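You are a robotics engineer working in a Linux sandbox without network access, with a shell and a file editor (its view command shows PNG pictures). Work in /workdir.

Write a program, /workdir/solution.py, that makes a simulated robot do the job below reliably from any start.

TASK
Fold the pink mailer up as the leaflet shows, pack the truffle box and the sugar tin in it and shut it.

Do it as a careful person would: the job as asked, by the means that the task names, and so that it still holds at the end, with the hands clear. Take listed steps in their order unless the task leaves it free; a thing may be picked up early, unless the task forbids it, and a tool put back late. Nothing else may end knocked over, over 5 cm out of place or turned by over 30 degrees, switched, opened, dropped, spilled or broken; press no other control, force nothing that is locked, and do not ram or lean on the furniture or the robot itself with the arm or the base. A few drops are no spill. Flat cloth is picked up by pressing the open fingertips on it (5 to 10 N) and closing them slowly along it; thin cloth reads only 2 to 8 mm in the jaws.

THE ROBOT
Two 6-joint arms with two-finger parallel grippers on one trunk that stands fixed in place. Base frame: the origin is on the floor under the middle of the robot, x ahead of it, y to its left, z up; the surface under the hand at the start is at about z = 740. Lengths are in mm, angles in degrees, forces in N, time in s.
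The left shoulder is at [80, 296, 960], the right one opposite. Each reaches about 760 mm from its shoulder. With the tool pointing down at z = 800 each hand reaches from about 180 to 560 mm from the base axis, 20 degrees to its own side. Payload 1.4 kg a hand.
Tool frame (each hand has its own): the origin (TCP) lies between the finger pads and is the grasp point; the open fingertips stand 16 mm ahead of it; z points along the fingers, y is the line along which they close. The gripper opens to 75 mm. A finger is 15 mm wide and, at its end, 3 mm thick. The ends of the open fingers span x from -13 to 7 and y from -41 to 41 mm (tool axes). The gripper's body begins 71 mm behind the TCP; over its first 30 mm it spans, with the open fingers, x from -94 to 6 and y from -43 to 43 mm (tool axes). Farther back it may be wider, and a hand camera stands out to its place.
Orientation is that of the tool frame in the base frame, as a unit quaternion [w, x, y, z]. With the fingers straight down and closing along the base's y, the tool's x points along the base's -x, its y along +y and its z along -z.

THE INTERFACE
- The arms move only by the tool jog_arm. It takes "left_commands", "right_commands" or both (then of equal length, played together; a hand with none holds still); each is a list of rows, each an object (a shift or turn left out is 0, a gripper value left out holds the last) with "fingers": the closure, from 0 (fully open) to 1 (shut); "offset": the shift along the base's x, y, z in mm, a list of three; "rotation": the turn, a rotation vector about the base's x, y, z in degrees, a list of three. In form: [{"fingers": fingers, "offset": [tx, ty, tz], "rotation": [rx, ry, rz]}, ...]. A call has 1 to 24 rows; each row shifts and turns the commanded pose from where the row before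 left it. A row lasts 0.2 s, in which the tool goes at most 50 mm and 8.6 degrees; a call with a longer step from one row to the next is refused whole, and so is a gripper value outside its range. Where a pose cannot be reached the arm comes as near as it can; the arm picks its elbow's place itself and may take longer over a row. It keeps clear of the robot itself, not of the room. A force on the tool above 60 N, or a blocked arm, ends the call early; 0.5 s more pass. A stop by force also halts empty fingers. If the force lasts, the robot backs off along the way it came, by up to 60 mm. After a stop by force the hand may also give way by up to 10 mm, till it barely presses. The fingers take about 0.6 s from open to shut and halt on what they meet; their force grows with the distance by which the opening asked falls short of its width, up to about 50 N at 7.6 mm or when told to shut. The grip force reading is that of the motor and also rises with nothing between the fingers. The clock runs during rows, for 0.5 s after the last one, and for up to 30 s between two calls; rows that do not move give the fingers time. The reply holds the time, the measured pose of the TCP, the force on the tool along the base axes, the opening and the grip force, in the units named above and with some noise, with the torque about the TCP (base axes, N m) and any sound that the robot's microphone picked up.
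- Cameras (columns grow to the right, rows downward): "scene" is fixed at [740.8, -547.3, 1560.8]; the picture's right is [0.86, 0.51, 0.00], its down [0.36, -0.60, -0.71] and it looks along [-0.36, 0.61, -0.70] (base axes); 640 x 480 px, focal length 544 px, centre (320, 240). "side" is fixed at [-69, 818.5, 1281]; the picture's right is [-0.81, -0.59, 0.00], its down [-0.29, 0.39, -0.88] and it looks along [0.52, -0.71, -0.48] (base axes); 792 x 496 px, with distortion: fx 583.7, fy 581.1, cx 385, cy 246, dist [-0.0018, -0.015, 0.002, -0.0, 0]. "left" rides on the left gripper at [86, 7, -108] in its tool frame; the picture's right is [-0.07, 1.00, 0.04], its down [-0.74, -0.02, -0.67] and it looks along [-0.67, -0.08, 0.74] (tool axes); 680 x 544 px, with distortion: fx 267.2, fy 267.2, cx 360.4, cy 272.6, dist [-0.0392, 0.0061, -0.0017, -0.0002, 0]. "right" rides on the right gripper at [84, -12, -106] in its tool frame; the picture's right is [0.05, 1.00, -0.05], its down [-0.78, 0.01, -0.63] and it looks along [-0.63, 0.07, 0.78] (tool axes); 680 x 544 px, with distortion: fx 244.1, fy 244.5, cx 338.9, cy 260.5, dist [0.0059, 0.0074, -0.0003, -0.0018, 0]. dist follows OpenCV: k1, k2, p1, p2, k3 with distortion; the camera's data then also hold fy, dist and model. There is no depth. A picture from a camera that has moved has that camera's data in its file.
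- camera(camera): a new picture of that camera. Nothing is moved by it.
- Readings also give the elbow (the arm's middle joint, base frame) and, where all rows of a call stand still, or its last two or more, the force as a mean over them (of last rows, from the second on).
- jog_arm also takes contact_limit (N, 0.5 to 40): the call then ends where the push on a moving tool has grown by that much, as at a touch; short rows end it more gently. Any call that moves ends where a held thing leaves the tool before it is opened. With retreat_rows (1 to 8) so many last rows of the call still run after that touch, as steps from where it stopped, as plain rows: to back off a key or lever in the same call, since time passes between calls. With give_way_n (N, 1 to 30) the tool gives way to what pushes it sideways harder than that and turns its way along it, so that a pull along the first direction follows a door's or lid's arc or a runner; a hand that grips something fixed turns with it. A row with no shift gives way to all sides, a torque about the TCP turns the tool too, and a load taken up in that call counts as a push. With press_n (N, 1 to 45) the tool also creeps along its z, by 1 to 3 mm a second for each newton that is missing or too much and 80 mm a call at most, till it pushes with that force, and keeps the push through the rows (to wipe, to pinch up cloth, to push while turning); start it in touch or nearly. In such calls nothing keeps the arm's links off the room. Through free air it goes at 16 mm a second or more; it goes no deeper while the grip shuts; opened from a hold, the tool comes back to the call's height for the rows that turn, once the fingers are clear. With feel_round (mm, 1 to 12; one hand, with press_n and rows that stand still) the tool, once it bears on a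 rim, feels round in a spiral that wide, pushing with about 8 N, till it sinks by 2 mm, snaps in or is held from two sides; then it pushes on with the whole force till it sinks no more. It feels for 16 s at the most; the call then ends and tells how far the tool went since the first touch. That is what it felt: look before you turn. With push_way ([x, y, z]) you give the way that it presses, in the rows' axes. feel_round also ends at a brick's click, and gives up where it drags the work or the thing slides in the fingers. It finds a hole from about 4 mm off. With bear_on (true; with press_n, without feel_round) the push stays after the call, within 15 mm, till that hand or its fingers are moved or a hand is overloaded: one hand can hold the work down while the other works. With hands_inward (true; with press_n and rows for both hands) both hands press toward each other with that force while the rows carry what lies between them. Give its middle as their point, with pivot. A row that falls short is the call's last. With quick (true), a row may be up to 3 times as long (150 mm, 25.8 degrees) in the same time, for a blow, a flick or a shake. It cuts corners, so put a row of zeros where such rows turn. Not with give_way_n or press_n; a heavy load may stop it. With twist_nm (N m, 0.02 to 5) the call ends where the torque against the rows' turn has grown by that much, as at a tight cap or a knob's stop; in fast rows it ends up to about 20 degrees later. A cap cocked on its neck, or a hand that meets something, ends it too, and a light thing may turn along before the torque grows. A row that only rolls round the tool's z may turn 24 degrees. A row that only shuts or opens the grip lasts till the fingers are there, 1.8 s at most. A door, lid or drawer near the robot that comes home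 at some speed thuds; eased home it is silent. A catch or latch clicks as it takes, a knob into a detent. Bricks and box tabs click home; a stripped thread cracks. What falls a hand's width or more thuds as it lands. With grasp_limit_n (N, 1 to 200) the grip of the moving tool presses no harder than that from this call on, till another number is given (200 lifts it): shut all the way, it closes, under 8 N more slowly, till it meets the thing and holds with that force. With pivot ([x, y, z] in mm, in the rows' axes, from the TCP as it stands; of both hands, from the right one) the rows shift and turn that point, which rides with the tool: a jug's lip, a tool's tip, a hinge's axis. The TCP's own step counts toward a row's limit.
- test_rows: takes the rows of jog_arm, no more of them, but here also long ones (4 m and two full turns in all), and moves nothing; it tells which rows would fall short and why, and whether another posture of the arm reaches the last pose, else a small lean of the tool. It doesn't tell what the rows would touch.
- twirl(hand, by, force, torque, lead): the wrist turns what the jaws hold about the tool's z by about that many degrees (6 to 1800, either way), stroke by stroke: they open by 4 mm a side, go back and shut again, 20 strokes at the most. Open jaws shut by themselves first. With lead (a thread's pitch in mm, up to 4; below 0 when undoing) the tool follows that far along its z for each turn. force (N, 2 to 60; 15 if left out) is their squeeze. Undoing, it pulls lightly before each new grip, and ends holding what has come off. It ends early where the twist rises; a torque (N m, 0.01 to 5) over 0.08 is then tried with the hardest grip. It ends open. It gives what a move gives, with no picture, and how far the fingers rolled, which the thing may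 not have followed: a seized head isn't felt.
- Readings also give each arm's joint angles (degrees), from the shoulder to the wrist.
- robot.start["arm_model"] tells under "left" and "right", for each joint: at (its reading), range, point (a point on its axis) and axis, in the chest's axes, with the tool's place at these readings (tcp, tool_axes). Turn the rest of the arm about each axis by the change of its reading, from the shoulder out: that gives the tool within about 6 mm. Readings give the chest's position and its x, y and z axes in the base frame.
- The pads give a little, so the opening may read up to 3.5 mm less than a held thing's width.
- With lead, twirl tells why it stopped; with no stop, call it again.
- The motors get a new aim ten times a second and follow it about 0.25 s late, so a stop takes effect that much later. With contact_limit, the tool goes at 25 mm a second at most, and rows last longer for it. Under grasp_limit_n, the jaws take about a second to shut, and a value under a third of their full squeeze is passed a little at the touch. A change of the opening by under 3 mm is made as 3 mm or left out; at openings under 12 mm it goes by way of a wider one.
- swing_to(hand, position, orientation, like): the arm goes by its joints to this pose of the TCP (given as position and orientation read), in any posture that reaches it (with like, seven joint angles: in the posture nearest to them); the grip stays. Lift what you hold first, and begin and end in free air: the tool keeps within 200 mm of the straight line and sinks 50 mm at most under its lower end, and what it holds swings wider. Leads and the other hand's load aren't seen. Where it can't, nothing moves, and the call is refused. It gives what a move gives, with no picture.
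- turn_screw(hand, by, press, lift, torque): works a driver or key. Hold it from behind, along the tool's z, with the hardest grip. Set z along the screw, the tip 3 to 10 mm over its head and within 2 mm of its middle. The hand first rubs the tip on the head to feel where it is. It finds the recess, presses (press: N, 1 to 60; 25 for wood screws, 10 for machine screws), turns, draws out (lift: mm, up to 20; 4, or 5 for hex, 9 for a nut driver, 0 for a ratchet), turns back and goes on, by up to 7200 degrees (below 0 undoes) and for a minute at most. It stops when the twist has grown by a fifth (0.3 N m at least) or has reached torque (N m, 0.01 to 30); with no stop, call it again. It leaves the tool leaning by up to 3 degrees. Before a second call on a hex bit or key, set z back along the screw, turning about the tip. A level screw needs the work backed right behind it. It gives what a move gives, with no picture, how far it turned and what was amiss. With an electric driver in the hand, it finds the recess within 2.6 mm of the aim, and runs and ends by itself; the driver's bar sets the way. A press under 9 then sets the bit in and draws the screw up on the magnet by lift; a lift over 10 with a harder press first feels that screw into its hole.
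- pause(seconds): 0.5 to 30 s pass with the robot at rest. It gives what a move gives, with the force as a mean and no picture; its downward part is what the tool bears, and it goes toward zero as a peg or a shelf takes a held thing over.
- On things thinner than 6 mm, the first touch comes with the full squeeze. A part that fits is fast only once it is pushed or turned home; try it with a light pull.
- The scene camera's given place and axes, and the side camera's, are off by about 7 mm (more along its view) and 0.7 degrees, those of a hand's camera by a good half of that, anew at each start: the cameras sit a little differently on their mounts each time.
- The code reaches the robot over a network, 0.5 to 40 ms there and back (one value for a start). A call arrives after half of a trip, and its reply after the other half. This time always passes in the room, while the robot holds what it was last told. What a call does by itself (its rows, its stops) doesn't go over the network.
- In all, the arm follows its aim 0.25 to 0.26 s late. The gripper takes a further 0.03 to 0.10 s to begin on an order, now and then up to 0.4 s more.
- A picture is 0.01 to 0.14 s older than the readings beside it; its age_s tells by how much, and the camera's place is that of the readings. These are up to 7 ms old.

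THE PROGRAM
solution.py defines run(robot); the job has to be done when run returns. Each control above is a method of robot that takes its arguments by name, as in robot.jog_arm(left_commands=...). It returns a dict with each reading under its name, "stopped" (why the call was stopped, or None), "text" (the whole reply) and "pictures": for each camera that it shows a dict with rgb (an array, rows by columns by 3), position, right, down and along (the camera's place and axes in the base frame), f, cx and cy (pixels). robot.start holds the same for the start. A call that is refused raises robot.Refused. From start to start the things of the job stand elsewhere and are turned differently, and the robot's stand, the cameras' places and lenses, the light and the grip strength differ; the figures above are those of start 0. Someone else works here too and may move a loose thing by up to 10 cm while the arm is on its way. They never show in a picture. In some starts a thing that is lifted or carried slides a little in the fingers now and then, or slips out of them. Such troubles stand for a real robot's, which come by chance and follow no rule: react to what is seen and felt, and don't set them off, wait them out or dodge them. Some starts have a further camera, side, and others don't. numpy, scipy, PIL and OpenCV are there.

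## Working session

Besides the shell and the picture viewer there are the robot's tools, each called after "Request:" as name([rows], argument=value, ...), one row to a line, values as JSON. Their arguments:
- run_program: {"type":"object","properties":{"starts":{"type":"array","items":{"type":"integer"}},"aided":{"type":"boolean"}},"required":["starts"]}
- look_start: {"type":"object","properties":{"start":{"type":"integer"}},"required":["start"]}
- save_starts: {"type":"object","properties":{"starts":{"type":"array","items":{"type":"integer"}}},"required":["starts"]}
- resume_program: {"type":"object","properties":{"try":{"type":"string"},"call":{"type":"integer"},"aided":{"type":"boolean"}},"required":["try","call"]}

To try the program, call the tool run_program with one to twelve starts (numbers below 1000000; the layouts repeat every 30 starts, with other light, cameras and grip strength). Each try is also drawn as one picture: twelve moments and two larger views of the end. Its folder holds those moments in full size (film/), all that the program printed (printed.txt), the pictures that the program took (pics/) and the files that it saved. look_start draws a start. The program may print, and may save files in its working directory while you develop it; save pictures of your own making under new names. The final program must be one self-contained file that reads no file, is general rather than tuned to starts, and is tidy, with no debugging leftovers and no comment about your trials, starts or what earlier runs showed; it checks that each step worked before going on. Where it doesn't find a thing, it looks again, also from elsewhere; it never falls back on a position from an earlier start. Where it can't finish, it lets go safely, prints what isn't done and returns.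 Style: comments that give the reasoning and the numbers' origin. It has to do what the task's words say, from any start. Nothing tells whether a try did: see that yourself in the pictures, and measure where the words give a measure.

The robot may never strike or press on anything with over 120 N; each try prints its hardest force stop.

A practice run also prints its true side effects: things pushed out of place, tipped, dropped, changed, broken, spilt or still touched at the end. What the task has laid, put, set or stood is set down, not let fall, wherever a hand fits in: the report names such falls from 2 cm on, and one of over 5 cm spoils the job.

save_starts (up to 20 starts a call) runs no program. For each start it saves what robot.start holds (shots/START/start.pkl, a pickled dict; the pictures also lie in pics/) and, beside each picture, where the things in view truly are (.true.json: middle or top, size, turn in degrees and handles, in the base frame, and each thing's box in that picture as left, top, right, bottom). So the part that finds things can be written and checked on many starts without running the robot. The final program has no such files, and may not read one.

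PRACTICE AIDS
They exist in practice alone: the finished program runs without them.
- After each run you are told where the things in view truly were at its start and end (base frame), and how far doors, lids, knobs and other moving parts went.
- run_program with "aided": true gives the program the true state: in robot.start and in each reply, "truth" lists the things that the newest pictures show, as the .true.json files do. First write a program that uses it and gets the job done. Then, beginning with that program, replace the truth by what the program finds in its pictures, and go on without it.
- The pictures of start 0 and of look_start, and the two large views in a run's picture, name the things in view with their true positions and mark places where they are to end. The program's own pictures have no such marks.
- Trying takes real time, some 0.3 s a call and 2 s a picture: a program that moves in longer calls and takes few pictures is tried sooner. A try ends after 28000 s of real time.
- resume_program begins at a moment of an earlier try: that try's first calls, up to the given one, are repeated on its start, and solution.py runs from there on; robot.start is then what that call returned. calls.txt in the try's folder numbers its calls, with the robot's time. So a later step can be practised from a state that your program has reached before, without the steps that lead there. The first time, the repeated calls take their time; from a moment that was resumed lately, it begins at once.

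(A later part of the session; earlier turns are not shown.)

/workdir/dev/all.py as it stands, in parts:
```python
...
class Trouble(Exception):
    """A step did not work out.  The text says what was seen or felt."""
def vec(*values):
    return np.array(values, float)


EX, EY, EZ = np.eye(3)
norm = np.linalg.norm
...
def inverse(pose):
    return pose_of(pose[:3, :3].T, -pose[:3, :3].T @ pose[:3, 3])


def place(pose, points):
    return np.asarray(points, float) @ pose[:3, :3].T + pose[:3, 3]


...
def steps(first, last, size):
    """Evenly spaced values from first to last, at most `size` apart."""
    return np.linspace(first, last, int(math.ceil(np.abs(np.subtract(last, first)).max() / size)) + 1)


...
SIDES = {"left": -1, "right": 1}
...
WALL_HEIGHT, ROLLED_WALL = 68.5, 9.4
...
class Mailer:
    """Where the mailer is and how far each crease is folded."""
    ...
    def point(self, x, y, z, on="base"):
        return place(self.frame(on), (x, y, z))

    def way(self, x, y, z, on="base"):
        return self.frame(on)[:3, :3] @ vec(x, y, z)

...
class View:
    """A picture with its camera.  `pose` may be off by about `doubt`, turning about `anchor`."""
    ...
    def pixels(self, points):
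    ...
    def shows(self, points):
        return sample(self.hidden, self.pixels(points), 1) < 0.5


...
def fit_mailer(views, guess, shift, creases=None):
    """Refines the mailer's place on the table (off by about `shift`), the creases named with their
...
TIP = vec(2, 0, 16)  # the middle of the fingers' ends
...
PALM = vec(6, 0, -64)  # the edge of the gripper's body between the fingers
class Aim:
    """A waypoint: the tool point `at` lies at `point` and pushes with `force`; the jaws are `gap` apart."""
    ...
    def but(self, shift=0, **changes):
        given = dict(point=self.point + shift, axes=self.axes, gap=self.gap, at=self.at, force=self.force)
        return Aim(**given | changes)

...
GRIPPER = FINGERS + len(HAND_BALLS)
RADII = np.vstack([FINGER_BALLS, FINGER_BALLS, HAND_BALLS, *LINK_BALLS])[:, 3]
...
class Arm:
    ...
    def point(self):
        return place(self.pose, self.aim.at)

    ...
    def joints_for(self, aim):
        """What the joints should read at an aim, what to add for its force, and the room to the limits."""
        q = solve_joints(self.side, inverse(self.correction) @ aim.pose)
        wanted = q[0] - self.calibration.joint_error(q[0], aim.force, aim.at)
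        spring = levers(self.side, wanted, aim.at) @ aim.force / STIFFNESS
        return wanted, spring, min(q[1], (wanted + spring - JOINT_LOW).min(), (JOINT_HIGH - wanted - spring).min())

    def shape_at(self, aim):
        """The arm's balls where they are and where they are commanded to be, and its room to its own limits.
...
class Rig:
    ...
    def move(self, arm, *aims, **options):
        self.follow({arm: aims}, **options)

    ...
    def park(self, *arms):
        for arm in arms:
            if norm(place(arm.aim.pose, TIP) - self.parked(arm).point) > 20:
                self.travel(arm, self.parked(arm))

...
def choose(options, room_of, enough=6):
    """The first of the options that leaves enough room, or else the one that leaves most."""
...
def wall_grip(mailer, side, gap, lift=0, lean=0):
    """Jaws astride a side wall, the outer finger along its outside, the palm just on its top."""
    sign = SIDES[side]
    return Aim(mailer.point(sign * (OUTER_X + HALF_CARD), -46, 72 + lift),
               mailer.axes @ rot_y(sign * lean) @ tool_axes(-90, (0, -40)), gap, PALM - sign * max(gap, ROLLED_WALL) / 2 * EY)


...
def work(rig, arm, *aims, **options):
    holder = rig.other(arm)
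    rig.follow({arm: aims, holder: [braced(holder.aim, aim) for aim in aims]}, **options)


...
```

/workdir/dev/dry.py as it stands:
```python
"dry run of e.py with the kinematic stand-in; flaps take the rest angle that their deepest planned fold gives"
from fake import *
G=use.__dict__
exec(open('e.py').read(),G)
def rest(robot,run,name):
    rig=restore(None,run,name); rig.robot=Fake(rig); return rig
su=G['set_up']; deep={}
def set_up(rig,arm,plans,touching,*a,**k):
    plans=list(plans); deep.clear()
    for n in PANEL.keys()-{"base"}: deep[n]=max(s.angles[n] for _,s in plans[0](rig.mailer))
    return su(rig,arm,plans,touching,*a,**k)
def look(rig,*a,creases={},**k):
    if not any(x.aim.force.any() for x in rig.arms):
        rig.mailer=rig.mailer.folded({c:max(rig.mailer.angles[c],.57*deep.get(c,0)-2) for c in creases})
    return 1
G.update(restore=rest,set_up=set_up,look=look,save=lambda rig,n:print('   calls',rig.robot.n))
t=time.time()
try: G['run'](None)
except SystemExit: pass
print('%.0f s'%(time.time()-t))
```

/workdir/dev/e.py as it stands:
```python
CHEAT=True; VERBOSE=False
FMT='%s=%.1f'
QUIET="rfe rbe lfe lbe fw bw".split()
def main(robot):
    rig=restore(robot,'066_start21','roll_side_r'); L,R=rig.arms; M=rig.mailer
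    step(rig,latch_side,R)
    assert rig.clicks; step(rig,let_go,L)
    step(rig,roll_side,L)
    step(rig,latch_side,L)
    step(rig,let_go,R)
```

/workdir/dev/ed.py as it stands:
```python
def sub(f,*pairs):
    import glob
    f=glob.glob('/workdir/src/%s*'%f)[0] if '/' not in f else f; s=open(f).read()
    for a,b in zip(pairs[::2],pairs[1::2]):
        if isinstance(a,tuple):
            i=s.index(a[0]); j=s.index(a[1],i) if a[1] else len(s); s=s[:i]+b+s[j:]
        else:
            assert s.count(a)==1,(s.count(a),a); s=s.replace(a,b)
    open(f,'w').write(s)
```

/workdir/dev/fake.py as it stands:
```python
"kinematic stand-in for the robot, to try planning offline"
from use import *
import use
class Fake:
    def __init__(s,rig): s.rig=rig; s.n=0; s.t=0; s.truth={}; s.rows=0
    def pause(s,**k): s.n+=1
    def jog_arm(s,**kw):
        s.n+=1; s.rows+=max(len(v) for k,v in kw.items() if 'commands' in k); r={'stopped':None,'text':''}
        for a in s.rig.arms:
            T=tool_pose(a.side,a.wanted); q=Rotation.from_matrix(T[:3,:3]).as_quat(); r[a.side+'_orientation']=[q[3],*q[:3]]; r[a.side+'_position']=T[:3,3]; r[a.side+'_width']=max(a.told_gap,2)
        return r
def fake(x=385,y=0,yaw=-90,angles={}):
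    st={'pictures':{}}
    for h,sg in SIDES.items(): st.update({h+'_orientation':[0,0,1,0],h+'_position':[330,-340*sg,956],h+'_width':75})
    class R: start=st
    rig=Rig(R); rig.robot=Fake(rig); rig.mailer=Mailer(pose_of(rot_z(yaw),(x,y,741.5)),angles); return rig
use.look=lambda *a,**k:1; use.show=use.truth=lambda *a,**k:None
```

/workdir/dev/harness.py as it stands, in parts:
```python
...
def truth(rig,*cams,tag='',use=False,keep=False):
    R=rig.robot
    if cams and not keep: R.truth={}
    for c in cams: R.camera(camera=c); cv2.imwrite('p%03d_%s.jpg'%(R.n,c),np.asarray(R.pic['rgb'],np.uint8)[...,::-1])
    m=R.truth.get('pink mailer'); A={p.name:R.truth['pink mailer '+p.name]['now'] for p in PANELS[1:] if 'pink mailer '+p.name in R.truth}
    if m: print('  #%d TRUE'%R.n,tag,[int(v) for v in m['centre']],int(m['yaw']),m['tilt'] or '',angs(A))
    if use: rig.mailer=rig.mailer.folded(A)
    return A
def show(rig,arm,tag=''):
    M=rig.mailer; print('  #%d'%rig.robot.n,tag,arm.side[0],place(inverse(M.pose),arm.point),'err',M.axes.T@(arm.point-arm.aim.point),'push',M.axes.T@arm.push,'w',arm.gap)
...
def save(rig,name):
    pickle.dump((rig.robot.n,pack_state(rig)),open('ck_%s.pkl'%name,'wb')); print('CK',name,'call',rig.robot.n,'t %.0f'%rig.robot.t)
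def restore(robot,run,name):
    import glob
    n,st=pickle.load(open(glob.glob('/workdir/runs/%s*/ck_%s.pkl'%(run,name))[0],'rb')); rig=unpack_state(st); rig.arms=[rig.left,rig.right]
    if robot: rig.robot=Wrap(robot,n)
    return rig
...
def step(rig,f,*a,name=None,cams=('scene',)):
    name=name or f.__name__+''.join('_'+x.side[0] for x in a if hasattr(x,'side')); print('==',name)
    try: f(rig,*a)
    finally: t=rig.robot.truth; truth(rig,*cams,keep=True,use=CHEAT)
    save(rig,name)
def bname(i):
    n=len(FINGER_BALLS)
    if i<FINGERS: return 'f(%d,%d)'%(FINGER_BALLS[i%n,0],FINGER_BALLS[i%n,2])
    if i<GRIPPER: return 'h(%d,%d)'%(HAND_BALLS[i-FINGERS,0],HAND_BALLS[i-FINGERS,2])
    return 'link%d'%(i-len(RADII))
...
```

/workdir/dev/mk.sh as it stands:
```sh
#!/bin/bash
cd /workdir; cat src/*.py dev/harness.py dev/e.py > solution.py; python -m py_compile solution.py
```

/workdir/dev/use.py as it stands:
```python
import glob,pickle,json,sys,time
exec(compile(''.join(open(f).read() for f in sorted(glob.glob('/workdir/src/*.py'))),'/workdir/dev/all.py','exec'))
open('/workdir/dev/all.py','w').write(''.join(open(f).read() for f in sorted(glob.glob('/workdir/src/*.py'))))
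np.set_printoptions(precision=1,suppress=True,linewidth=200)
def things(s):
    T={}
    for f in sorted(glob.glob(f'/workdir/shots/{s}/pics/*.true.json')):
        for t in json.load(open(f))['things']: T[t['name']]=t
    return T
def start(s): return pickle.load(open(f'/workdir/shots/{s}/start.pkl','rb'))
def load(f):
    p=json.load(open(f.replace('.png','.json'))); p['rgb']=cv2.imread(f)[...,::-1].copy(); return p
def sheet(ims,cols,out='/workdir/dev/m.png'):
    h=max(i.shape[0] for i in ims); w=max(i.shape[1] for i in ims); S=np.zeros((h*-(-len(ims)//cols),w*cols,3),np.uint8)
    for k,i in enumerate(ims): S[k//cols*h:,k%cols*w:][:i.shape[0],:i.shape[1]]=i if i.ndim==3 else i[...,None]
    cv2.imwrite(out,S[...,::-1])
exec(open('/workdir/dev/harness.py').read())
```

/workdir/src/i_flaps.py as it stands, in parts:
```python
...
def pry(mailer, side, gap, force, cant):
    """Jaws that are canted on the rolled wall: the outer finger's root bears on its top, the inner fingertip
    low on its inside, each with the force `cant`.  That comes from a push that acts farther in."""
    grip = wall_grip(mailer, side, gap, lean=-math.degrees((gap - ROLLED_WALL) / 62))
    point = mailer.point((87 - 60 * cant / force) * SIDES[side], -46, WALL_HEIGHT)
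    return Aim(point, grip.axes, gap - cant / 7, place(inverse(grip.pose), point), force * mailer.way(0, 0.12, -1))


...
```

Request:
resume_program(try="066_start21", call=275, aided=true)

```text
start 21: the program crashed; ended at 559 s after 23 calls; force stops 0; side effects: gift left back ear is still touched; picture: runs/077_start21/film.png
truly, at the start (base frame, mm): pink mailer middle [382.0, 38.0, 747.0], turned -86.0 degrees; truffle box middle [544.0, 301.0, 755.0], turned 23.0 degrees; pink mailer inside top [386.0, 38.0, 748.0], turned -86.0 degrees; sugar tin middle [346.0, -356.0, 754.0], turned 160.0 degrees; pink mailer right front ear middle [300.0, -85.0, 747.0], turned to -0.0 degrees (shut 90.0, open 0.0); pink mailer right wall top middle [394.0, -126.0, 746.0], turned to 0.0 degrees (shut 90.0, open 0.0); pink mailer right outer wall middle [392.0, -89.0, 747.0], turned to -0.0 degrees (shut 90.0, open 0.0); pink mailer right inner wall middle [397.0, -162.0, 746.0], turned to 0.0 degrees (shut 90.0, open 0.0); copper post middle [259.0, 445.0, 776.0], turned 49.0 degrees; copper post middle [250.0, 502.0, 776.0], turned -23.0 degrees; copper post middle [292.0, 380.0, 776.0], turned -50.0 degrees; pink mailer front wall middle [290.0, 30.0, 747.0], turned to 0.0 degrees (shut 90.0, open 0.0); copper post middle [254.0, 605.0, 776.0], turned -49.0 degrees; pink mailer right back ear middle [482.0, -71.0, 747.0], turned to -0.0 degrees (shut 90.0, open 0.0); pink mailer back wall middle [474.0, 45.0, 747.0], turned to 0.0 degrees (shut 90.0, open 0.0); napkin holder middle [477.0, 493.0, 760.0], turned -79.0 degrees
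truly, at the end (base frame, mm): pink mailer middle [381.0, 38.0, 746.0], turned -86.0 degrees; truffle box middle [544.0, 301.0, 755.0], turned 23.0 degrees; sugar tin middle [346.0, -356.0, 754.0], turned 160.0 degrees; pink mailer left back ear middle [409.0, 130.0, 780.0], turned to 90.4 degrees (shut 90.0, open 0.0); pink mailer left outer wall middle [372.0, 153.0, 772.0], turned to 49.0 degrees (shut 90.0, open 0.0); pink mailer left front ear middle [339.0, 126.0, 780.0], turned to 87.7 degrees (shut 90.0, open 0.0); pink mailer left wall top middle [370.0, 177.0, 800.0], turned to 4.2 degrees (shut 90.0, open 0.0); pink mailer right inner wall middle [389.0, -65.0, 815.0], turned to 72.1 degrees (shut 90.0, open 0.0); pink mailer left inner wall middle [369.0, 185.0, 835.0], turned to 25.9 degrees (shut 90.0, open 0.0); pink mailer right wall top middle [391.0, -96.0, 803.0], turned to 39.8 degrees (shut 90.0, open 0.0); pink mailer right front ear middle [353.0, -55.0, 780.0], turned to 88.3 degrees (shut 90.0, open 0.0); pink mailer right lid wing middle [457.0, -63.0, 871.0], turned to 0.6 degrees (shut 90.0, open 0.0); pink mailer left lid wing middle [440.0, 150.0, 871.0], turned to 0.2 degrees (shut 90.0, open 0.0); pink mailer right outer wall middle [390.0, -76.0, 773.0], turned to 51.8 degrees (shut 90.0, open 0.0); pink mailer right back ear middle [423.0, -50.0, 780.0], turned to 88.3 degrees (shut 90.0, open 0.0); pink mailer back wall middle [442.0, 43.0, 780.0], turned to 86.0 degrees (shut 90.0, open 0.0)
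truly, parts that move: pink mailer right front ear turns from 90 (shut) to 0 (open) degrees: -0 at the start, -0 to 92.3 on the way, 88.3 at the end; pink mailer right wall top turns from 90 (shut) to 0 (open) degrees: 0 at the start, 0 to 71.2 on the way, 39.8 at the end; pink mailer right outer wall turns from 90 (shut) to 0 (open) degrees: -0 at the start, -0 to 90.5 on the way, 51.8 at the end; pink mailer right inner wall turns from 90 (shut) to 0 (open) degrees: 0 at the start, 0 to 124.9 on the way, 72.1 at the end; pink mailer front wall turns from 90 (shut) to 0 (open) degrees: 0 at the start, 0 to 87.1 on the way, 86.9 at the end; pink mailer right back ear turns from 90 (shut) to 0 (open) degrees: -0 at the start, -0 to 92.1 on the way, 88.3 at the end; pink mailer back wall turns from 90 (shut) to 0 (open) degrees: 0 at the start, 0 to 86 on the way, 86 at the end; pink mailer left back ear turns from 90 (shut) to 0 (open) degrees: 90.4 at the start, 90.1 to 90.4 on the way, 90.4 at the end
== latch_side_r
  #276  r [ 94.1 -43.3  74.1] err [-0.7  2.7  2.1] push [-0.2 -1.5 -8.5] w 14.5
  #277 TRUE  [381, 38, 746] -85  low=49.1 lwt=4.2 liw=25.9 row=90.4 rwt=49.9 riw=123.6
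28 [ 85.7 -40.6  71.1  92.7  17.2  16.2] 13.2  #280 TRUE  [381, 38, 746] -85  low=49.1 lwt=4.2 liw=25.9 row=90.4 rwt=70.4 riw=109.6
20 [ 84.5 -41.2  70.4  94.1  16.9  16. ] 17.2  #282 TRUE  [381, 38, 746] -85  low=49.1 lwt=4.2 liw=25.9 row=90.4 rwt=68.7 riw=110.1
14 [ 85.3 -41.2  70.5  93.7  16.4  15.5] 15.6  #284 TRUE  [381, 38, 746] -85  low=49.1 lwt=4.2 liw=25.9 row=90.4 rwt=68.7 riw=110.2
10 [ 84.6 -41.6  69.8  94.1  15.7  14.7] 16.3  #286 TRUE  [381, 38, 746] -85  low=49.1 lwt=4.2 liw=25.9 row=90.4 rwt=68.6 riw=110.3
7 [ 81.6 -41.2  69.4  90.2  16.1  14.1] 20.8  #288 TRUE  [381, 38, 746] -85  low=49.1 lwt=4.2 liw=25.9 row=90.5 rwt=71.2 riw=101.6
4 [ 82.2 -41.1  69.7  89.9  15.9  13.9] 19.7  #290 TRUE  [381, 38, 746] -85  low=49.1 lwt=4.2 liw=25.9 row=90.5 rwt=71.0 riw=101.9
1 [ 82.7 -41.1  69.8  90.2  15.9  13.9] 19.3  #292 TRUE  [381, 38, 746] -85  low=49.1 lwt=4.2 liw=25.9 row=90.5 rwt=70.9 riw=102.1
20 [ 80.2 -40.3  69.7  90.3  16.8  14.5] 21.5  #294 TRUE  [381, 38, 746] -85  low=49.1 lwt=4.2 liw=25.9 row=90.5 rwt=70.7 riw=102.7
25 [ 79.9 -40.2  68.8  94.9  17.4  15.1] 22.7  #296 TRUE  [381, 38, 746] -85  low=49.0 lwt=4.2 liw=25.9 row=90.4 rwt=68.6 riw=108.8
  #298 TRUE  [381, 38, 746] -86  low=49.0 lwt=4.2 liw=25.9 row=51.8 rwt=39.8 riw=72.1
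CK latch_side_r call 298 t 559
FAIL AssertionError() []
```

```bash
cd /workdir/dev; cat lk.py; ls ../runs/051_start21/look*.pkl ../runs/063_start21/look*.pkl | tr '\n' ' '; cat > t.py <<'EOF'
from use import *
best=[]
for f in glob.glob('../runs/0[3-6]*_start21/look*.pkl'):
    d=pickle.load(open(f,'rb'))
    if any(abs(d['angles'].get(s+' outer wall',0))>3 for s in SIDES): continue
    for k,(pic,side,pose,anchor,hid) in enumerate(d['views']):
        M=Mailer(*d['out'])
        for sg in (1,-1):
            p=M.point(87*sg,30,1.5); best.append((norm(p-pose[:3,3]),f,k,sg))
ims=[];seen=set()
for dist,f,k,sg in sorted(best):
    if round(dist/4) in seen: continue
    d=pickle.load(open(f,'rb')); pic,side,pose,anchor,hid=d['views'][k]; pic=dict(pic,rgb=cv2.imdecode(pic['rgb'],1))
    v=View(pic); v.pose=pose; v.anchor=anchor; v.doubt=vec(2,2,2,.4,.4,.4); M=Mailer(*d['out']); M,sh=fit_mailer([v],M,1)
    if not v.shows(vec(M.point(87*sg,30,1.5),M.point(87*sg,42,1.5))).all() or sh<.6: continue
    seen.add(round(dist/4))
    X,Y=np.meshgrid(np.arange(76,100,.1),np.arange(50,10,-.1)); P=place(M.pose,np.dstack([X*sg,Y,0*X+1.5])); px=v.pixels(P).astype(np.float32)
    im=cv2.remap(pic['rgb'],px[...,0],px[...,1],cv2.INTER_CUBIC)
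    for x in (80,85,90,95): im[:12,(x-76)*10]=(0,255,0); im[190:200,(x-76)*10]=(0,255,0)
    ims.append(im); print(round(dist),sg,round(sh,2),place(inverse(M.pose),v.eye))
    if len(ims)==5: break
sheet(ims,5)
EOF
python t.py
```

```text
from use import *
run=sys.argv[1]
for f in sorted(glob.glob('../runs/%s*/look*.pkl'%run)):
    d=pickle.load(open(f,'rb')); m=d['truth'].get('pink mailer',{}); print(f[-7:-4],m.get('centre'),m.get('yaw'),d['out'][0][:2,3],'%.1f'%heading(d['out'][0][:3,0]))
../runs/051_start21/look073.pkl ../runs/051_start21/look084.pkl ../runs/051_start21/look090.pkl ../runs/051_start21/look100.pkl ../runs/051_start21/look104.pkl ../runs/051_start21/look113.pkl ../runs/051_start21/look119.pkl ../runs/051_start21/look129.pkl ../runs/051_start21/look133.pkl ../runs/051_start21/look142.pkl ../runs/063_start21/look149.pkl ../runs/063_start21/look159.pkl ../runs/063_start21/look165.pkl ../runs/063_start21/look175.pkl ../runs/063_start21/look180.pkl ../runs/063_start21/look190.pkl ../runs/063_start21/look196.pkl ../runs/063_start21/look206.pkl ../runs/063_start21/look212.pkl ../runs/063_start21/look224.pkl ../runs/063_start21/look230.pkl ../runs/063_start21/look242.pkl ../runs/063_start21/look248.pkl ../runs/063_start21/look264.pkl ../runs/063_start21/look271.pkl 93 1 0.82 [132.4   0.   75.6]
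94 1 0.84 [134.9   0.1  75.8]
103 -1 0.88 [-150.9   -7.5   71.9]
106 -1 0.87 [-119.9   41.3  103. ]
111 -1 0.94 [-119.2  110.4   71.6]
```

View /workdir/dev/m.png

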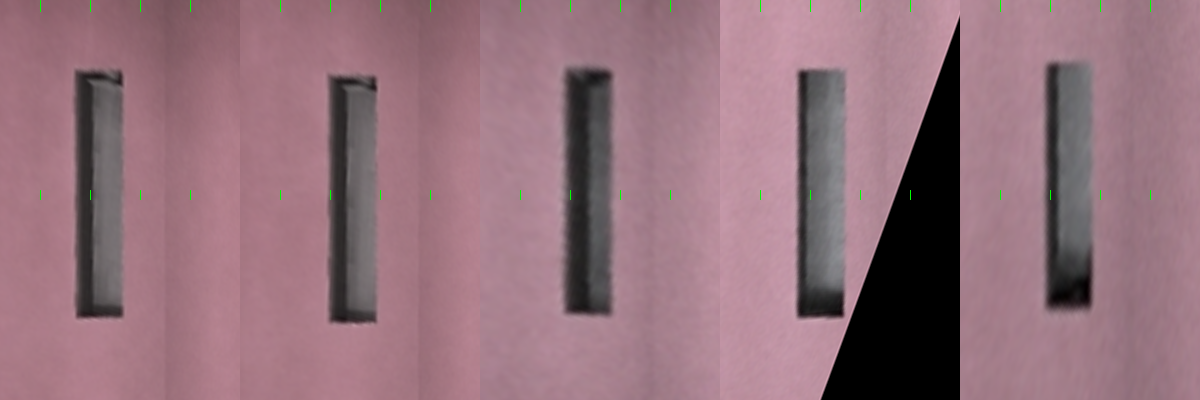

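```bash
cd /workdir/dev
cat > p.py <<'EOF'
from ed import sub
sub('i_','gap - cant / 7,','gap,',('    heard, astride = rig.clicks','    free = wall_grip'),
'''    heard, astride, gap = rig.clicks, wall_grip(rig.mailer, arm.side, 14), 14
    rig.move(arm, astride.but(6 * EZ), astride.but(force=-8 * EZ), speed=5, rest=1)
    rig.move(arm, pry(rig.mailer, arm.side, gap, 10, 10), pry(rig.mailer, arm.side, gap, 46, 18), speed=15)
    for cant in (18,15,12,10,8,6,4,2,0):
        rig.move(arm, pry(rig.mailer, arm.side, gap, 46, cant), rest=12)
        print(cant,place(inverse(rig.mailer.pose) @ arm.pose, [PALM, TIP]).ravel(), arm.gap,end=''); truth(rig, arm.side)
        if rig.clicks >= heard + 2:
            break
''','mailer.way(0, 0.12, -1))','mailer.way(0, 0.19, -1))')
EOF
python p.py; cat > t.py <<'EOF'
from fake import *
rig=restore(None,'066_start21','roll_side_r'); L,R=rig.arms
for c in (18,8,0):
    a=pry(rig.mailer,'right',14,46,c); print(c,R.joints_for(a)[1],R.shape_at(a)[2])
EOF
python t.py; ./mk.sh
```

```text
18 [-1.5 11.1  5.3  8.9 -3.4 -1.8] -8.609353619039467
8 [-1.4 10.9  5.   6.9 -1.  -0.5] -5.224334849369598
0 [-1.3 10.7  4.9  5.3  0.9  0.7] -2.395496619873711
```

```bash
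cd /workdir/dev; cat > p.py <<'EOF'
from ed import sub
sub('i_','gap, 46, 18), speed','gap, 43, 13), speed','(18,15,12,10,8,6,4,2,0)','(13,10,8,6,4,2,0,-2)','gap, 46, cant','gap, 43, cant')
EOF
python p.py; ./mk.sh
```

```text
(no output)
```

Request:
resume_program(try="066_start21", call=275, aided=true)

```text
start 21: the program crashed; ended at 577 s after 21 calls; force stops 0; side effects: gift right side is still touched; gift right inner is still touched; gift left side is still touched; gift left inner is still touched; gift left roll is still touched; picture: runs/078_start21/film.png
truly, at the start (base frame, mm): pink mailer middle [382.0, 38.0, 747.0], turned -86.0 degrees; truffle box middle [544.0, 301.0, 755.0], turned 23.0 degrees; pink mailer inside top [386.0, 38.0, 748.0], turned -86.0 degrees; sugar tin middle [346.0, -356.0, 754.0], turned 160.0 degrees; pink mailer right front ear middle [300.0, -85.0, 747.0], turned to -0.0 degrees (shut 90.0, open 0.0); pink mailer right wall top middle [394.0, -126.0, 746.0], turned to 0.0 degrees (shut 90.0, open 0.0); pink mailer right outer wall middle [392.0, -89.0, 747.0], turned to -0.0 degrees (shut 90.0, open 0.0); pink mailer right inner wall middle [397.0, -162.0, 746.0], turned to 0.0 degrees (shut 90.0, open 0.0); copper post middle [259.0, 445.0, 776.0], turned 49.0 degrees; copper post middle [250.0, 502.0, 776.0], turned -23.0 degrees; copper post middle [292.0, 380.0, 776.0], turned -50.0 degrees; pink mailer front wall middle [290.0, 30.0, 747.0], turned to 0.0 degrees (shut 90.0, open 0.0); copper post middle [254.0, 605.0, 776.0], turned -49.0 degrees; pink mailer right back ear middle [482.0, -71.0, 747.0], turned to -0.0 degrees (shut 90.0, open 0.0); pink mailer back wall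 middle [474.0, 45.0, 747.0], turned to 0.0 degrees (shut 90.0, open 0.0); napkin holder middle [477.0, 493.0, 760.0], turned -79.0 degrees
truly, at the end (base frame, mm): pink mailer middle [386.0, 35.0, 746.0], turned -86.0 degrees; truffle box middle [544.0, 301.0, 755.0], turned 23.0 degrees; sugar tin middle [346.0, -356.0, 754.0], turned 160.0 degrees; pink mailer left outer wall middle [379.0, 128.0, 780.0], turned to 90.1 degrees (shut 90.0, open 0.0); pink mailer right inner wall middle [393.0, -52.0, 780.0], turned to 86.2 degrees (shut 90.0, open 0.0); pink mailer right outer wall middle [393.0, -58.0, 780.0], turned to 90.1 degrees (shut 90.0, open 0.0); pink mailer left inner wall middle [379.0, 121.0, 783.0], turned to 114.2 degrees (shut 90.0, open 0.0); pink mailer right front ear middle [360.0, -58.0, 779.0], turned to 89.6 degrees (shut 90.0, open 0.0); pink mailer left front ear middle [346.0, 122.0, 779.0], turned to 89.6 degrees (shut 90.0, open 0.0); pink mailer left wall top middle [379.0, 125.0, 815.0], turned to 64.0 degrees (shut 90.0, open 0.0); pink mailer right wall top middle [393.0, -55.0, 813.0], turned to 94.2 degrees (shut 90.0, open 0.0); pink mailer back wall middle [447.0, 40.0, 780.0], turned to 86.8 degrees (shut 90.0, open 0.0); pink mailer front wall middle [326.0, 30.0, 780.0], turned to 88.4 degrees (shut 90.0, open 0.0); pink mailer left lid wing middle [444.0, 147.0, 871.0], turned to 0.2 degrees (shut 90.0, open 0.0); pink mailer right lid wing middle [460.0, -67.0, 871.0], turned to 0.6 degrees (shut 90.0, open 0.0); pink mailer lid middle [452.0, 40.0, 871.0], turned to -0.3 degrees (shut 90.0, open 0.0)
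truly, parts that move: pink mailer right front ear turns from 90 (shut) to 0 (open) degrees: -0 at the start, -0 to 90 on the way, 89.6 at the end; pink mailer right wall top turns from 90 (shut) to 0 (open) degrees: 0 at the start, 0 to 95 on the way, 94.2 at the end; pink mailer right outer wall turns from 90 (shut) to 0 (open) degrees: -0 at the start, -0 to 90.5 on the way, 90.1 at the end; pink mailer right inner wall turns from 90 (shut) to 0 (open) degrees: 0 at the start, 0 to 124.9 on the way, 86.2 at the end; pink mailer front wall turns from 90 (shut) to 0 (open) degrees: 0 at the start, 0 to 88.4 on the way, 88.4 at the end; pink mailer right back ear turns from 90 (shut) to 0 (open) degrees: -0 at the start, -0 to 90 on the way, 89.6 at the end; pink mailer back wall turns from 90 (shut) to 0 (open) degrees: 0 at the start, 0 to 86.8 on the way, 86.8 at the end; pink mailer left back ear turns from 90 (shut) to 0 (open) degrees: 90.4 at the start, 89.6 to 90.5 on the way, 89.6 at the end
== latch_side_r
  #277 heard: click, click
13 [ 87.2 -40.8  68.4  93.2  16.5  12.8] 13.0  #279 TRUE  [381, 38, 746] -85  low=49.1 lwt=4.2 liw=25.9 row=89.6 rwt=94.9 riw=85.4
  #281 TRUE  [381, 38, 747] -85  low=49.1 lwt=4.2 liw=25.9 row=89.6 rwt=94.9 riw=85.5
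CK latch_side_r call 281 t 551
== let_go_l
  #283 TRUE  [383, 37, 747] -85  low=48.9 lwt=4.2 liw=25.9 row=89.6 rwt=94.9 riw=85.5
CK let_go_l call 283 t 553
== roll_side_l
   room 3
   ('0', '-3 r row f(-4,-48); -3 r rwt f(-4,-48); -3 r riw f(-21,-10)') [ 94.8 -46. ] [-0.   6.4 -7.7]
   {'side': 'left', 'across': 20, 'slant': 42} [ 94.8 -46. ] [-0.   6.4 -7.7]
  #290  l [-81.1  10.   30.5] err [ 5.   4.  11.6] push [  2.6   6.5 -13.4] w 11.4
  #291 TRUE  [383, 36, 746] -85  low=90.5 lwt=45.3 liw=128.3 row=90.0 rwt=94.4 riw=86.1
  #292 TRUE  [383, 36, 746] -85  low=90.5 lwt=45.9 liw=128.0 row=90.0 rwt=94.4 riw=86.1
CK roll_side_l call 292 t 571
== latch_side_l
   stopped in row 6 (left hand): the held thing left the tool; the commanded pose is now the measured one [0.3, -0.4, 0.1] [0.8, 0.7, 0.4]
  #295 left hand out of reach, approached as far as the arm can: row 8 (row 8: the arm would meet the robot's body; short by 4.0 mm and 1.0 degrees)
   out of reach [-1.7, -5.0, 23.9] [-2.9, -2.6, 14.3]
  #296 TRUE  [386, 35, 746] -86  low=90.1 lwt=63.9 liw=114.2 row=90.1 rwt=94.2 riw=86.2
FAIL Trouble('a move ended early: out of reach') [('step', 1454), ('latch_side', 1376), ('move', 758), ('follow', 755), ('follow', 752)]
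```

```bash
cd /workdir/dev
cat > p.py <<'EOF'
from ed import sub
sub('i_',('def pry',''),
'''def palm_press(rig, arm, force, cant):
    """The palm presses on the rolled wall.  Shut jaws would take the load off it, so they are ajar and canted:
    a push that acts farther in makes the inner fingertip, 60 mm lower, hold the inner wall with the force
    `cant`.  Some forward push keeps the commanded hand away from the robot's body."""
    grip = wall_grip(rig.mailer, arm.side, 14, lean=-4)
    point = rig.mailer.point((87 - 60 * cant / force) * arm.sign, -46, WALL_HEIGHT)
    options = (Aim(point, grip.axes, grip.gap, place(inverse(grip.pose), point), force * rig.mailer.way(0, share, -1))
               for share in steps(0.1, 0.3, 0.02))
    return choose(options, lambda aim: [arm.shape_at(aim)[2]], enough=2)


def latch_side(rig, arm):
    """The roll leaves the wall's top steep and the tabs short of their slots.  It takes some 40 N on the top
    to make both click home."""
    heard, astride = rig.clicks, wall_grip(rig.mailer, arm.side, 14)
    rig.move(arm, astride.but(6 * EZ), astride.but(force=-8 * EZ), speed=5, rest=1)
    for force, cant in ((44, 13), (48, 17), (48, 10), (50, 22), (50, 14)):
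        rig.move(arm, wall_grip(rig.mailer, arm.side, 0).but(force=-8 * EZ), rest=2)
        truth(rig, arm.side)
        rig.move(arm, palm_press(rig, arm, 10, 10), rest=2)
        work(rig, arm, palm_press(rig, arm, force, cant), speed=15, rest=6)
        show(rig, arm); truth(rig, arm.side)
        if rig.clicks < heard + 2:
            work(rig, arm, *(palm_press(rig, arm, force, less) for less in np.linspace(cant, 0, 23)))
            show(rig, arm); truth(rig, arm.side)
        work(rig, arm, astride.but(force=-8 * EZ))
        if rig.clicks >= heard + 2:
            break
    free = wall_grip(rig.mailer, arm.side, 0).but(gap=44)
    rig.move(arm, astride, free, free.but(10 * EZ), free.but(70 * EZ - 30 * free.axes[:, 2]))
    if rig.clicks < heard + 2:
        raise Trouble(f"the tabs of the {arm.side} wall did not click")
''')
EOF
python p.py; ./mk.sh; cat tab.py; python - <<'EOF'
from use import *
for s in range(30):
    m=things(s)['pink mailer']; print(s,[int(v) for v in m['centre'][:2]],int(m['yaw']),end=' | ')
EOF
```

```text
import json,glob,pickle,numpy as np
def things(s):
    T={}
    for f in sorted(glob.glob(f'shots/{s}/pics/*.true.json')):
        for t in json.load(open(f))['things']: T[t['name']]=t
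    return T
if __name__=='__main__':
  names=set()
  for s in range(30):
    T=things(s); names|=set(T)
    m=T['pink mailer']; st=pickle.load(open(f'shots/{s}/start.pkl','rb'))
    f=lambda n:(T[n]['centre'],T[n]['size'],T[n]['yaw']) if n in T else None
    g=lambda n: '%s %s %s'%tuple(np.array(x).astype(int).tolist() for x in f(n)) if f(n) else None
    print(s,g('pink mailer'),'|',g('truffle box'),'|',g('sugar tin'),'|',[int(v) for v in st['pictures']['scene']['position']],'side' in st['pictures'])
  print(sorted(names))
0 [398, 102] -152 | 1 [374, 33] -112 | 2 [419, 180] -77 | 3 [455, 85] -62 | 4 [333, 15] -102 | 5 [503, -62] 65 | 6 [387, -35] -115 | 7 [440, 1] -106 | 8 [457, 134] -134 | 9 [402, 175] -89 | 10 [388, 170] -84 | 11 [529, 84] 108 | 12 [448, 84] -155 | 13 [412, 200] -68 | 14 [457, 47] -65 | 15 [480, 181] -86 | 16 [348, 171] -50 | 17 [425, -119] -86 | 18 [423, 153] -113 | 19 [485, -52] -122 | 20 [398, -65] -124 | 21 [382, 38] -86 | 22 [360, -45] -123 | 23 [366, 98] -75 | 24 [446, 158] -55 | 25 [451, -92] -39 | 26 [439, 161] -59 | 27 [405, 88] -82 | 28 [374, -47] -113 | 29 [451, 214] -94 | 
```

Request:
resume_program(try="066_start21", call=275, aided=true)

```text
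start 21: the program crashed; ended at 547 s after 6 calls; force stops 0; side effects: gift left back ear is still touched; gift right inner is still touched; gift right roll is still touched; picture: runs/079_start21/film.png
truly, at the start (base frame, mm): pink mailer middle [382.0, 38.0, 747.0], turned -86.0 degrees; truffle box middle [544.0, 301.0, 755.0], turned 23.0 degrees; pink mailer inside top [386.0, 38.0, 748.0], turned -86.0 degrees; sugar tin middle [346.0, -356.0, 754.0], turned 160.0 degrees; pink mailer right front ear middle [300.0, -85.0, 747.0], turned to -0.0 degrees (shut 90.0, open 0.0); pink mailer right wall top middle [394.0, -126.0, 746.0], turned to 0.0 degrees (shut 90.0, open 0.0); pink mailer right outer wall middle [392.0, -89.0, 747.0], turned to -0.0 degrees (shut 90.0, open 0.0); pink mailer right inner wall middle [397.0, -162.0, 746.0], turned to 0.0 degrees (shut 90.0, open 0.0); copper post middle [259.0, 445.0, 776.0], turned 49.0 degrees; copper post middle [250.0, 502.0, 776.0], turned -23.0 degrees; copper post middle [292.0, 380.0, 776.0], turned -50.0 degrees; pink mailer front wall middle [290.0, 30.0, 747.0], turned to 0.0 degrees (shut 90.0, open 0.0); copper post middle [254.0, 605.0, 776.0], turned -49.0 degrees; pink mailer right back ear middle [482.0, -71.0, 747.0], turned to -0.0 degrees (shut 90.0, open 0.0); pink mailer back wall middle [474.0, 45.0, 747.0], turned to 0.0 degrees (shut 90.0, open 0.0); napkin holder middle [477.0, 493.0, 760.0], turned -79.0 degrees
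truly, at the end (base frame, mm): pink mailer middle [381.0, 38.0, 746.0], turned -85.0 degrees; truffle box middle [544.0, 301.0, 755.0], turned 23.0 degrees; sugar tin middle [346.0, -356.0, 754.0], turned 160.0 degrees; pink mailer right outer wall middle [388.0, -55.0, 780.0], turned to 89.6 degrees (shut 90.0, open 0.0); pink mailer right inner wall middle [388.0, -49.0, 780.0], turned to 85.5 degrees (shut 90.0, open 0.0); pink mailer left back ear middle [405.0, 131.0, 778.0], turned to 89.3 degrees (shut 90.0, open 0.0); pink mailer right back ear middle [420.0, -49.0, 778.0], turned to 89.5 degrees (shut 90.0, open 0.0); pink mailer left outer wall middle [371.0, 153.0, 772.0], turned to 49.1 degrees (shut 90.0, open 0.0); pink mailer right front ear middle [355.0, -55.0, 780.0], turned to 89.5 degrees (shut 90.0, open 0.0); pink mailer right wall top middle [388.0, -52.0, 813.0], turned to 94.9 degrees (shut 90.0, open 0.0); pink mailer left front ear middle [339.0, 126.0, 780.0], turned to 87.7 degrees (shut 90.0, open 0.0); pink mailer left wall top middle [369.0, 177.0, 800.0], turned to 4.2 degrees (shut 90.0, open 0.0); pink mailer left inner wall middle [368.0, 185.0, 835.0], turned to 25.9 degrees (shut 90.0, open 0.0); pink mailer left lid wing middle [428.0, 149.0, 871.0], turned to 0.2 degrees (shut 90.0, open 0.0); pink mailer back wall middle [439.0, 43.0, 780.0], turned to 91.1 degrees (shut 90.0, open 0.0); pink mailer front wall middle [321.0, 33.0, 780.0], turned to 88.1 degrees (shut 90.0, open 0.0)
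truly, parts that move: pink mailer right front ear turns from 90 (shut) to 0 (open) degrees: -0 at the start, -0 to 90 on the way, 89.5 at the end; pink mailer right wall top turns from 90 (shut) to 0 (open) degrees: 0 at the start, 0 to 94.9 on the way, 94.9 at the end; pink mailer right outer wall turns from 90 (shut) to 0 (open) degrees: -0 at the start, -0 to 90.5 on the way, 89.6 at the end; pink mailer right inner wall turns from 90 (shut) to 0 (open) degrees: 0 at the start, 0 to 124.9 on the way, 85.5 at the end; pink mailer front wall turns from 90 (shut) to 0 (open) degrees: 0 at the start, 0 to 88.1 on the way, 88.1 at the end; pink mailer right back ear turns from 90 (shut) to 0 (open) degrees: -0 at the start, -0 to 90 on the way, 89.5 at the end; pink mailer back wall turns from 90 (shut) to 0 (open) degrees: 0 at the start, 0 to 91.1 on the way, 91.1 at the end; pink mailer left back ear turns from 90 (shut) to 0 (open) degrees: 90.4 at the start, 89.3 to 90.4 on the way, 89.3 at the end
== latch_side_r
  #278 TRUE  [381, 38, 746] -85  low=49.1 lwt=4.2 liw=25.9 row=90.4 rwt=57.2 riw=122.3
  #280 left hand out of reach, approached as far as the arm can: row 10 (row 10: the arm would meet the robot's body; short by 4.0 mm and 1.0 degrees)
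  #280 heard: click, click
   out of reach [5.5, -0.3, 5.4] [-8.9, 2.0, 37.4]
  #281 TRUE  [381, 38, 746] -85  low=49.1 lwt=4.2 liw=25.9 row=89.6 rwt=94.9 riw=85.5
FAIL Trouble('a move ended early: out of reach') [('step', 1465), ('latch_side', 1383), ('work', 1514), ('work', 1061), ('follow', 752)]
```

```bash
cd /workdir/dev; cat > p.py <<'EOF'
from ed import sub
sub('i_','work(rig, arm, palm_press','rig.move(arm, palm_press','work(rig, arm, *(palm_press','rig.move(arm, *(palm_press','work(rig, arm, astride.but(force=-8 * EZ))','rig.move(arm, astride.but(force=-8 * EZ))')
EOF
python p.py; ./mk.sh
```

```text
(no output)
```

Request:
resume_program(try="066_start21", call=275, aided=true)

```text
start 21: the program crashed; ended at 577 s after 25 calls; force stops 0; side effects: gift right side is still touched; gift right inner is still touched; gift left inner is still touched; gift left roll is still touched; picture: runs/080_start21/film.png
truly, at the start (base frame, mm): pink mailer middle [382.0, 38.0, 747.0], turned -86.0 degrees; truffle box middle [544.0, 301.0, 755.0], turned 23.0 degrees; pink mailer inside top [386.0, 38.0, 748.0], turned -86.0 degrees; sugar tin middle [346.0, -356.0, 754.0], turned 160.0 degrees; pink mailer right front ear middle [300.0, -85.0, 747.0], turned to -0.0 degrees (shut 90.0, open 0.0); pink mailer right wall top middle [394.0, -126.0, 746.0], turned to 0.0 degrees (shut 90.0, open 0.0); pink mailer right outer wall middle [392.0, -89.0, 747.0], turned to -0.0 degrees (shut 90.0, open 0.0); pink mailer right inner wall middle [397.0, -162.0, 746.0], turned to 0.0 degrees (shut 90.0, open 0.0); copper post middle [259.0, 445.0, 776.0], turned 49.0 degrees; copper post middle [250.0, 502.0, 776.0], turned -23.0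 degrees; copper post middle [292.0, 380.0, 776.0], turned -50.0 degrees; pink mailer front wall middle [290.0, 30.0, 747.0], turned to 0.0 degrees (shut 90.0, open 0.0); copper post middle [254.0, 605.0, 776.0], turned -49.0 degrees; pink mailer right back ear middle [482.0, -71.0, 747.0], turned to -0.0 degrees (shut 90.0, open 0.0); pink mailer back wall middle [474.0, 45.0, 747.0], turned to 0.0 degrees (shut 90.0, open 0.0); napkin holder middle [477.0, 493.0, 760.0], turned -79.0 degrees
truly, at the end (base frame, mm): pink mailer middle [386.0, 35.0, 746.0], turned -85.0 degrees; truffle box middle [544.0, 301.0, 755.0], turned 23.0 degrees; sugar tin middle [346.0, -356.0, 754.0], turned 160.0 degrees; pink mailer left outer wall middle [378.0, 128.0, 780.0], turned to 90.4 degrees (shut 90.0, open 0.0); pink mailer right inner wall middle [394.0, -51.0, 780.0], turned to 85.8 degrees (shut 90.0, open 0.0); pink mailer right outer wall middle [395.0, -58.0, 780.0], turned to 89.8 degrees (shut 90.0, open 0.0); pink mailer left inner wall middle [378.0, 122.0, 784.0], turned to 120.7 degrees (shut 90.0, open 0.0); pink mailer right front ear middle [361.0, -58.0, 779.0], turned to 89.5 degrees (shut 90.0, open 0.0); pink mailer left front ear middle [345.0, 122.0, 779.0], turned to 90.0 degrees (shut 90.0, open 0.0); pink mailer right wall top middle [394.0, -54.0, 813.0], turned to 94.7 degrees (shut 90.0, open 0.0); pink mailer left wall top middle [378.0, 125.0, 815.0], turned to 58.8 degrees (shut 90.0, open 0.0); pink mailer front wall middle [327.0, 30.0, 780.0], turned to 88.4 degrees (shut 90.0, open 0.0); pink mailer back wall middle [447.0, 41.0, 780.0], turned to 87.1 degrees (shut 90.0, open 0.0); pink mailer left lid wing middle [442.0, 148.0, 871.0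], turned to 0.2 degrees (shut 90.0, open 0.0); pink mailer right lid wing middle [461.0, -65.0, 871.0], turned to 0.6 degrees (shut 90.0, open 0.0); pink mailer lid middle [452.0, 41.0, 871.0], turned to -0.2 degrees (shut 90.0, open 0.0)
truly, parts that move: pink mailer right front ear turns from 90 (shut) to 0 (open) degrees: -0 at the start, -0 to 90 on the way, 89.5 at the end; pink mailer right wall top turns from 90 (shut) to 0 (open) degrees: 0 at the start, 0 to 94.9 on the way, 94.7 at the end; pink mailer right outer wall turns from 90 (shut) to 0 (open) degrees: -0 at the start, -0 to 90.5 on the way, 89.8 at the end; pink mailer right inner wall turns from 90 (shut) to 0 (open) degrees: 0 at the start, 0 to 124.9 on the way, 85.8 at the end; pink mailer front wall turns from 90 (shut) to 0 (open) degrees: 0 at the start, 0 to 88.4 on the way, 88.4 at the end; pink mailer right back ear turns from 90 (shut) to 0 (open) degrees: -0 at the start, -0 to 90 on the way, 89.5 at the end; pink mailer back wall turns from 90 (shut) to 0 (open) degrees: 0 at the start, 0 to 87.1 on the way, 87.1 at the end; pink mailer left back ear turns from 90 (shut) to 0 (open) degrees: 90.4 at the start, 89.9 to 90.4 on the way, 90 at the end
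== latch_side_r
  #278 TRUE  [381, 38, 746] -85  low=49.1 lwt=4.2 liw=25.9 row=90.4 rwt=57.2 riw=122.3
  #280 heard: click, click
  #280  r [ 70.5 -41.   64.7] err [ 1.3  5.  -3.8] push [ -0.3   7.9 -41.4] w 14.8
  #281 TRUE  [381, 38, 746] -85  low=49.1 lwt=4.2 liw=25.9 row=89.6 rwt=94.9 riw=85.4
  #284 TRUE  [381, 38, 747] -85  low=49.1 lwt=4.2 liw=25.9 row=89.6 rwt=94.9 riw=85.5
CK latch_side_r call 284 t 552
== let_go_l
  #286 TRUE  [386, 35, 747] -85  low=48.6 lwt=4.2 liw=25.9 row=89.6 rwt=94.9 riw=85.5
CK let_go_l call 286 t 554
== roll_side_l
   room 3
   ('0', '-3 r row f(-4,-48); -3 r rwt f(-4,-48); -3 r riw f(-21,-10)') [ 94.8 -46. ] [-0.   6.4 -7.7]
   {'side': 'left', 'across': 20, 'slant': 42} [ 94.8 -46. ] [-0.   6.4 -7.7]
  #293  l [-83.1   9.6  27.6] err [3.1 3.6 8.7] push [ 1.8  4.2 -9.6] w 11.0
  #294 TRUE  [386, 35, 746] -85  low=90.5 lwt=47.4 liw=127.5 row=89.8 rwt=94.7 riw=85.8
  #295 TRUE  [386, 35, 746] -85  low=90.5 lwt=47.8 liw=127.3 row=89.8 rwt=94.7 riw=85.8
CK roll_side_l call 295 t 573
== latch_side_l
  #298 TRUE  [386, 35, 746] -85  low=90.5 lwt=56.3 liw=123.1 row=89.8 rwt=94.7 riw=85.8
   room -11
  #300 TRUE  [386, 35, 746] -85  low=90.4 lwt=58.8 liw=120.7 row=89.8 rwt=94.7 riw=85.8
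FAIL Trouble('the hands find no room') [('step', 1465), ('latch_side', 1383), ('palm_press', 1371), ('choose', 972)]
```

```bash
cd /workdir/dev; cat > t.py <<'EOF'
from fake import *
rig=restore(None,'080_start21','roll_side_l'); L,R=rig.arms
def pp(rig,arm,force,cant,share,Y=-46):
    grip = wall_grip(rig.mailer, arm.side, 14, lean=-4)
    point = rig.mailer.point((87 - 60 * cant / force) * arm.sign, Y, WALL_HEIGHT)
    return Aim(point, grip.axes, grip.gap, place(inverse(grip.pose), point), force * rig.mailer.way(0, share, -1))
print(L.calibration.offsets,R.calibration.offsets, L.correction[:3,3])
for sh in (.1,.2,.3):
    a=pp(rig,L,44,13,sh); w,s,j=L.joints_for(a); c=L.shape_at(a); d=c[1][:,0]-RADII; print(sh,w,s,c[2],bname(int(d[:GRIPPER].argmin())),(c[0][:,0]-RADII)[:GRIPPER].min())
for x in (400,420,440):
  rig=fake(x,0,-90,rig.mailer.angles)
  print(x,[[int(arm.shape_at(pp(rig,arm,48,17,sh))[2]) for sh in (0,.1,.2)] for arm in rig.arms])
EOF
python t.py
```

```text
[ 0.2  1.   0.1  1.8  3.2 -0.6] [ 1.7  0.1  0.4 -1.5 -2.2 -2.2] [ 11.6 -14.    2.4]
0.1 [-38.1  23.7 137.6 -10.7  26.  -33.9] [ 0.7  9.3  5.4 12.8  0.6  2.1] -43.80331348142602 h(90,-116) 205.08266083466063
0.2 [-38.1  23.7 137.4 -11.1  26.2 -33.9] [ 1.4  9.   4.6 10.1  2.5  1.8] -27.618552152847627 h(90,-116) 205.08266083466063
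0.3 [-38.   23.7 137.3 -11.5  26.4 -34. ] [2.1 8.8 3.8 7.3 4.3 1.6] -10.647333705956186 h(90,-116) 205.08266083466063
400 [[-39, -23, -5], [-39, -23, -5]]
420 [[-25, -8, 9], [-25, -8, 9]]
440 [[-11, 5, 19], [-11, 5, 19]]
```

```bash
cd /workdir/dev; cat > p.py <<'EOF'
from ed import sub
sub('h_','HALF_CARD), -46, 72 + lift)','HALF_CARD), -34, 72 + lift)')
sub('i_','arm.sign, -46, WALL_HEIGHT)','arm.sign, -38, WALL_HEIGHT)',
 ('    options = (Aim(point, grip.axes, grip.gap, place(inverse(grip.pose)','    return choose(options, lambda aim: [arm.shape_at'),
'''    options = (Aim(point, grip.axes, grip.gap, place(inverse(grip.pose), point),
                   force * rig.mailer.way(-0.3 * share * arm.sign, share, -1)) for share in steps(0.1, 0.26, 0.02))
''')
EOF
python p.py; cat > e.py <<'EOF'
CHEAT=True; VERBOSE=False
FMT='%s=%.1f'
QUIET="rfe rbe lfe lbe row rwt riw".split()
def main(robot):
    rig=restore(robot,'080_start21','roll_side_l'); L,R=rig.arms; M=rig.mailer
    step(rig,latch_side,L)
    step(rig,let_go,R)
    rig.park(L,R); truth(rig,'scene','side','left','right',use=True); save(rig,'tray')
EOF
python dry.py; ./mk.sh
```

```text
== latch_side_l
   room -4
FAIL Trouble('the hands find no room') [('step', 71), ('latch_side', 1383), ('palm_press', 1371), ('choose', 972)]
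0 s
```

```bash
cd /workdir/dev; sed -i 's/steps(0.1, 0.26, 0.02)/steps(0.1, 0.3, 0.02)/' ../src/i_flaps.py; python dry.py; ./mk.sh
```

```text
== latch_side_l
   room 0
   room 0
   room 1
   room 1
   room 2
FAIL Trouble('the tabs of the left wall did not click') [('step', 71), ('latch_side', 1394)]
1 s
```

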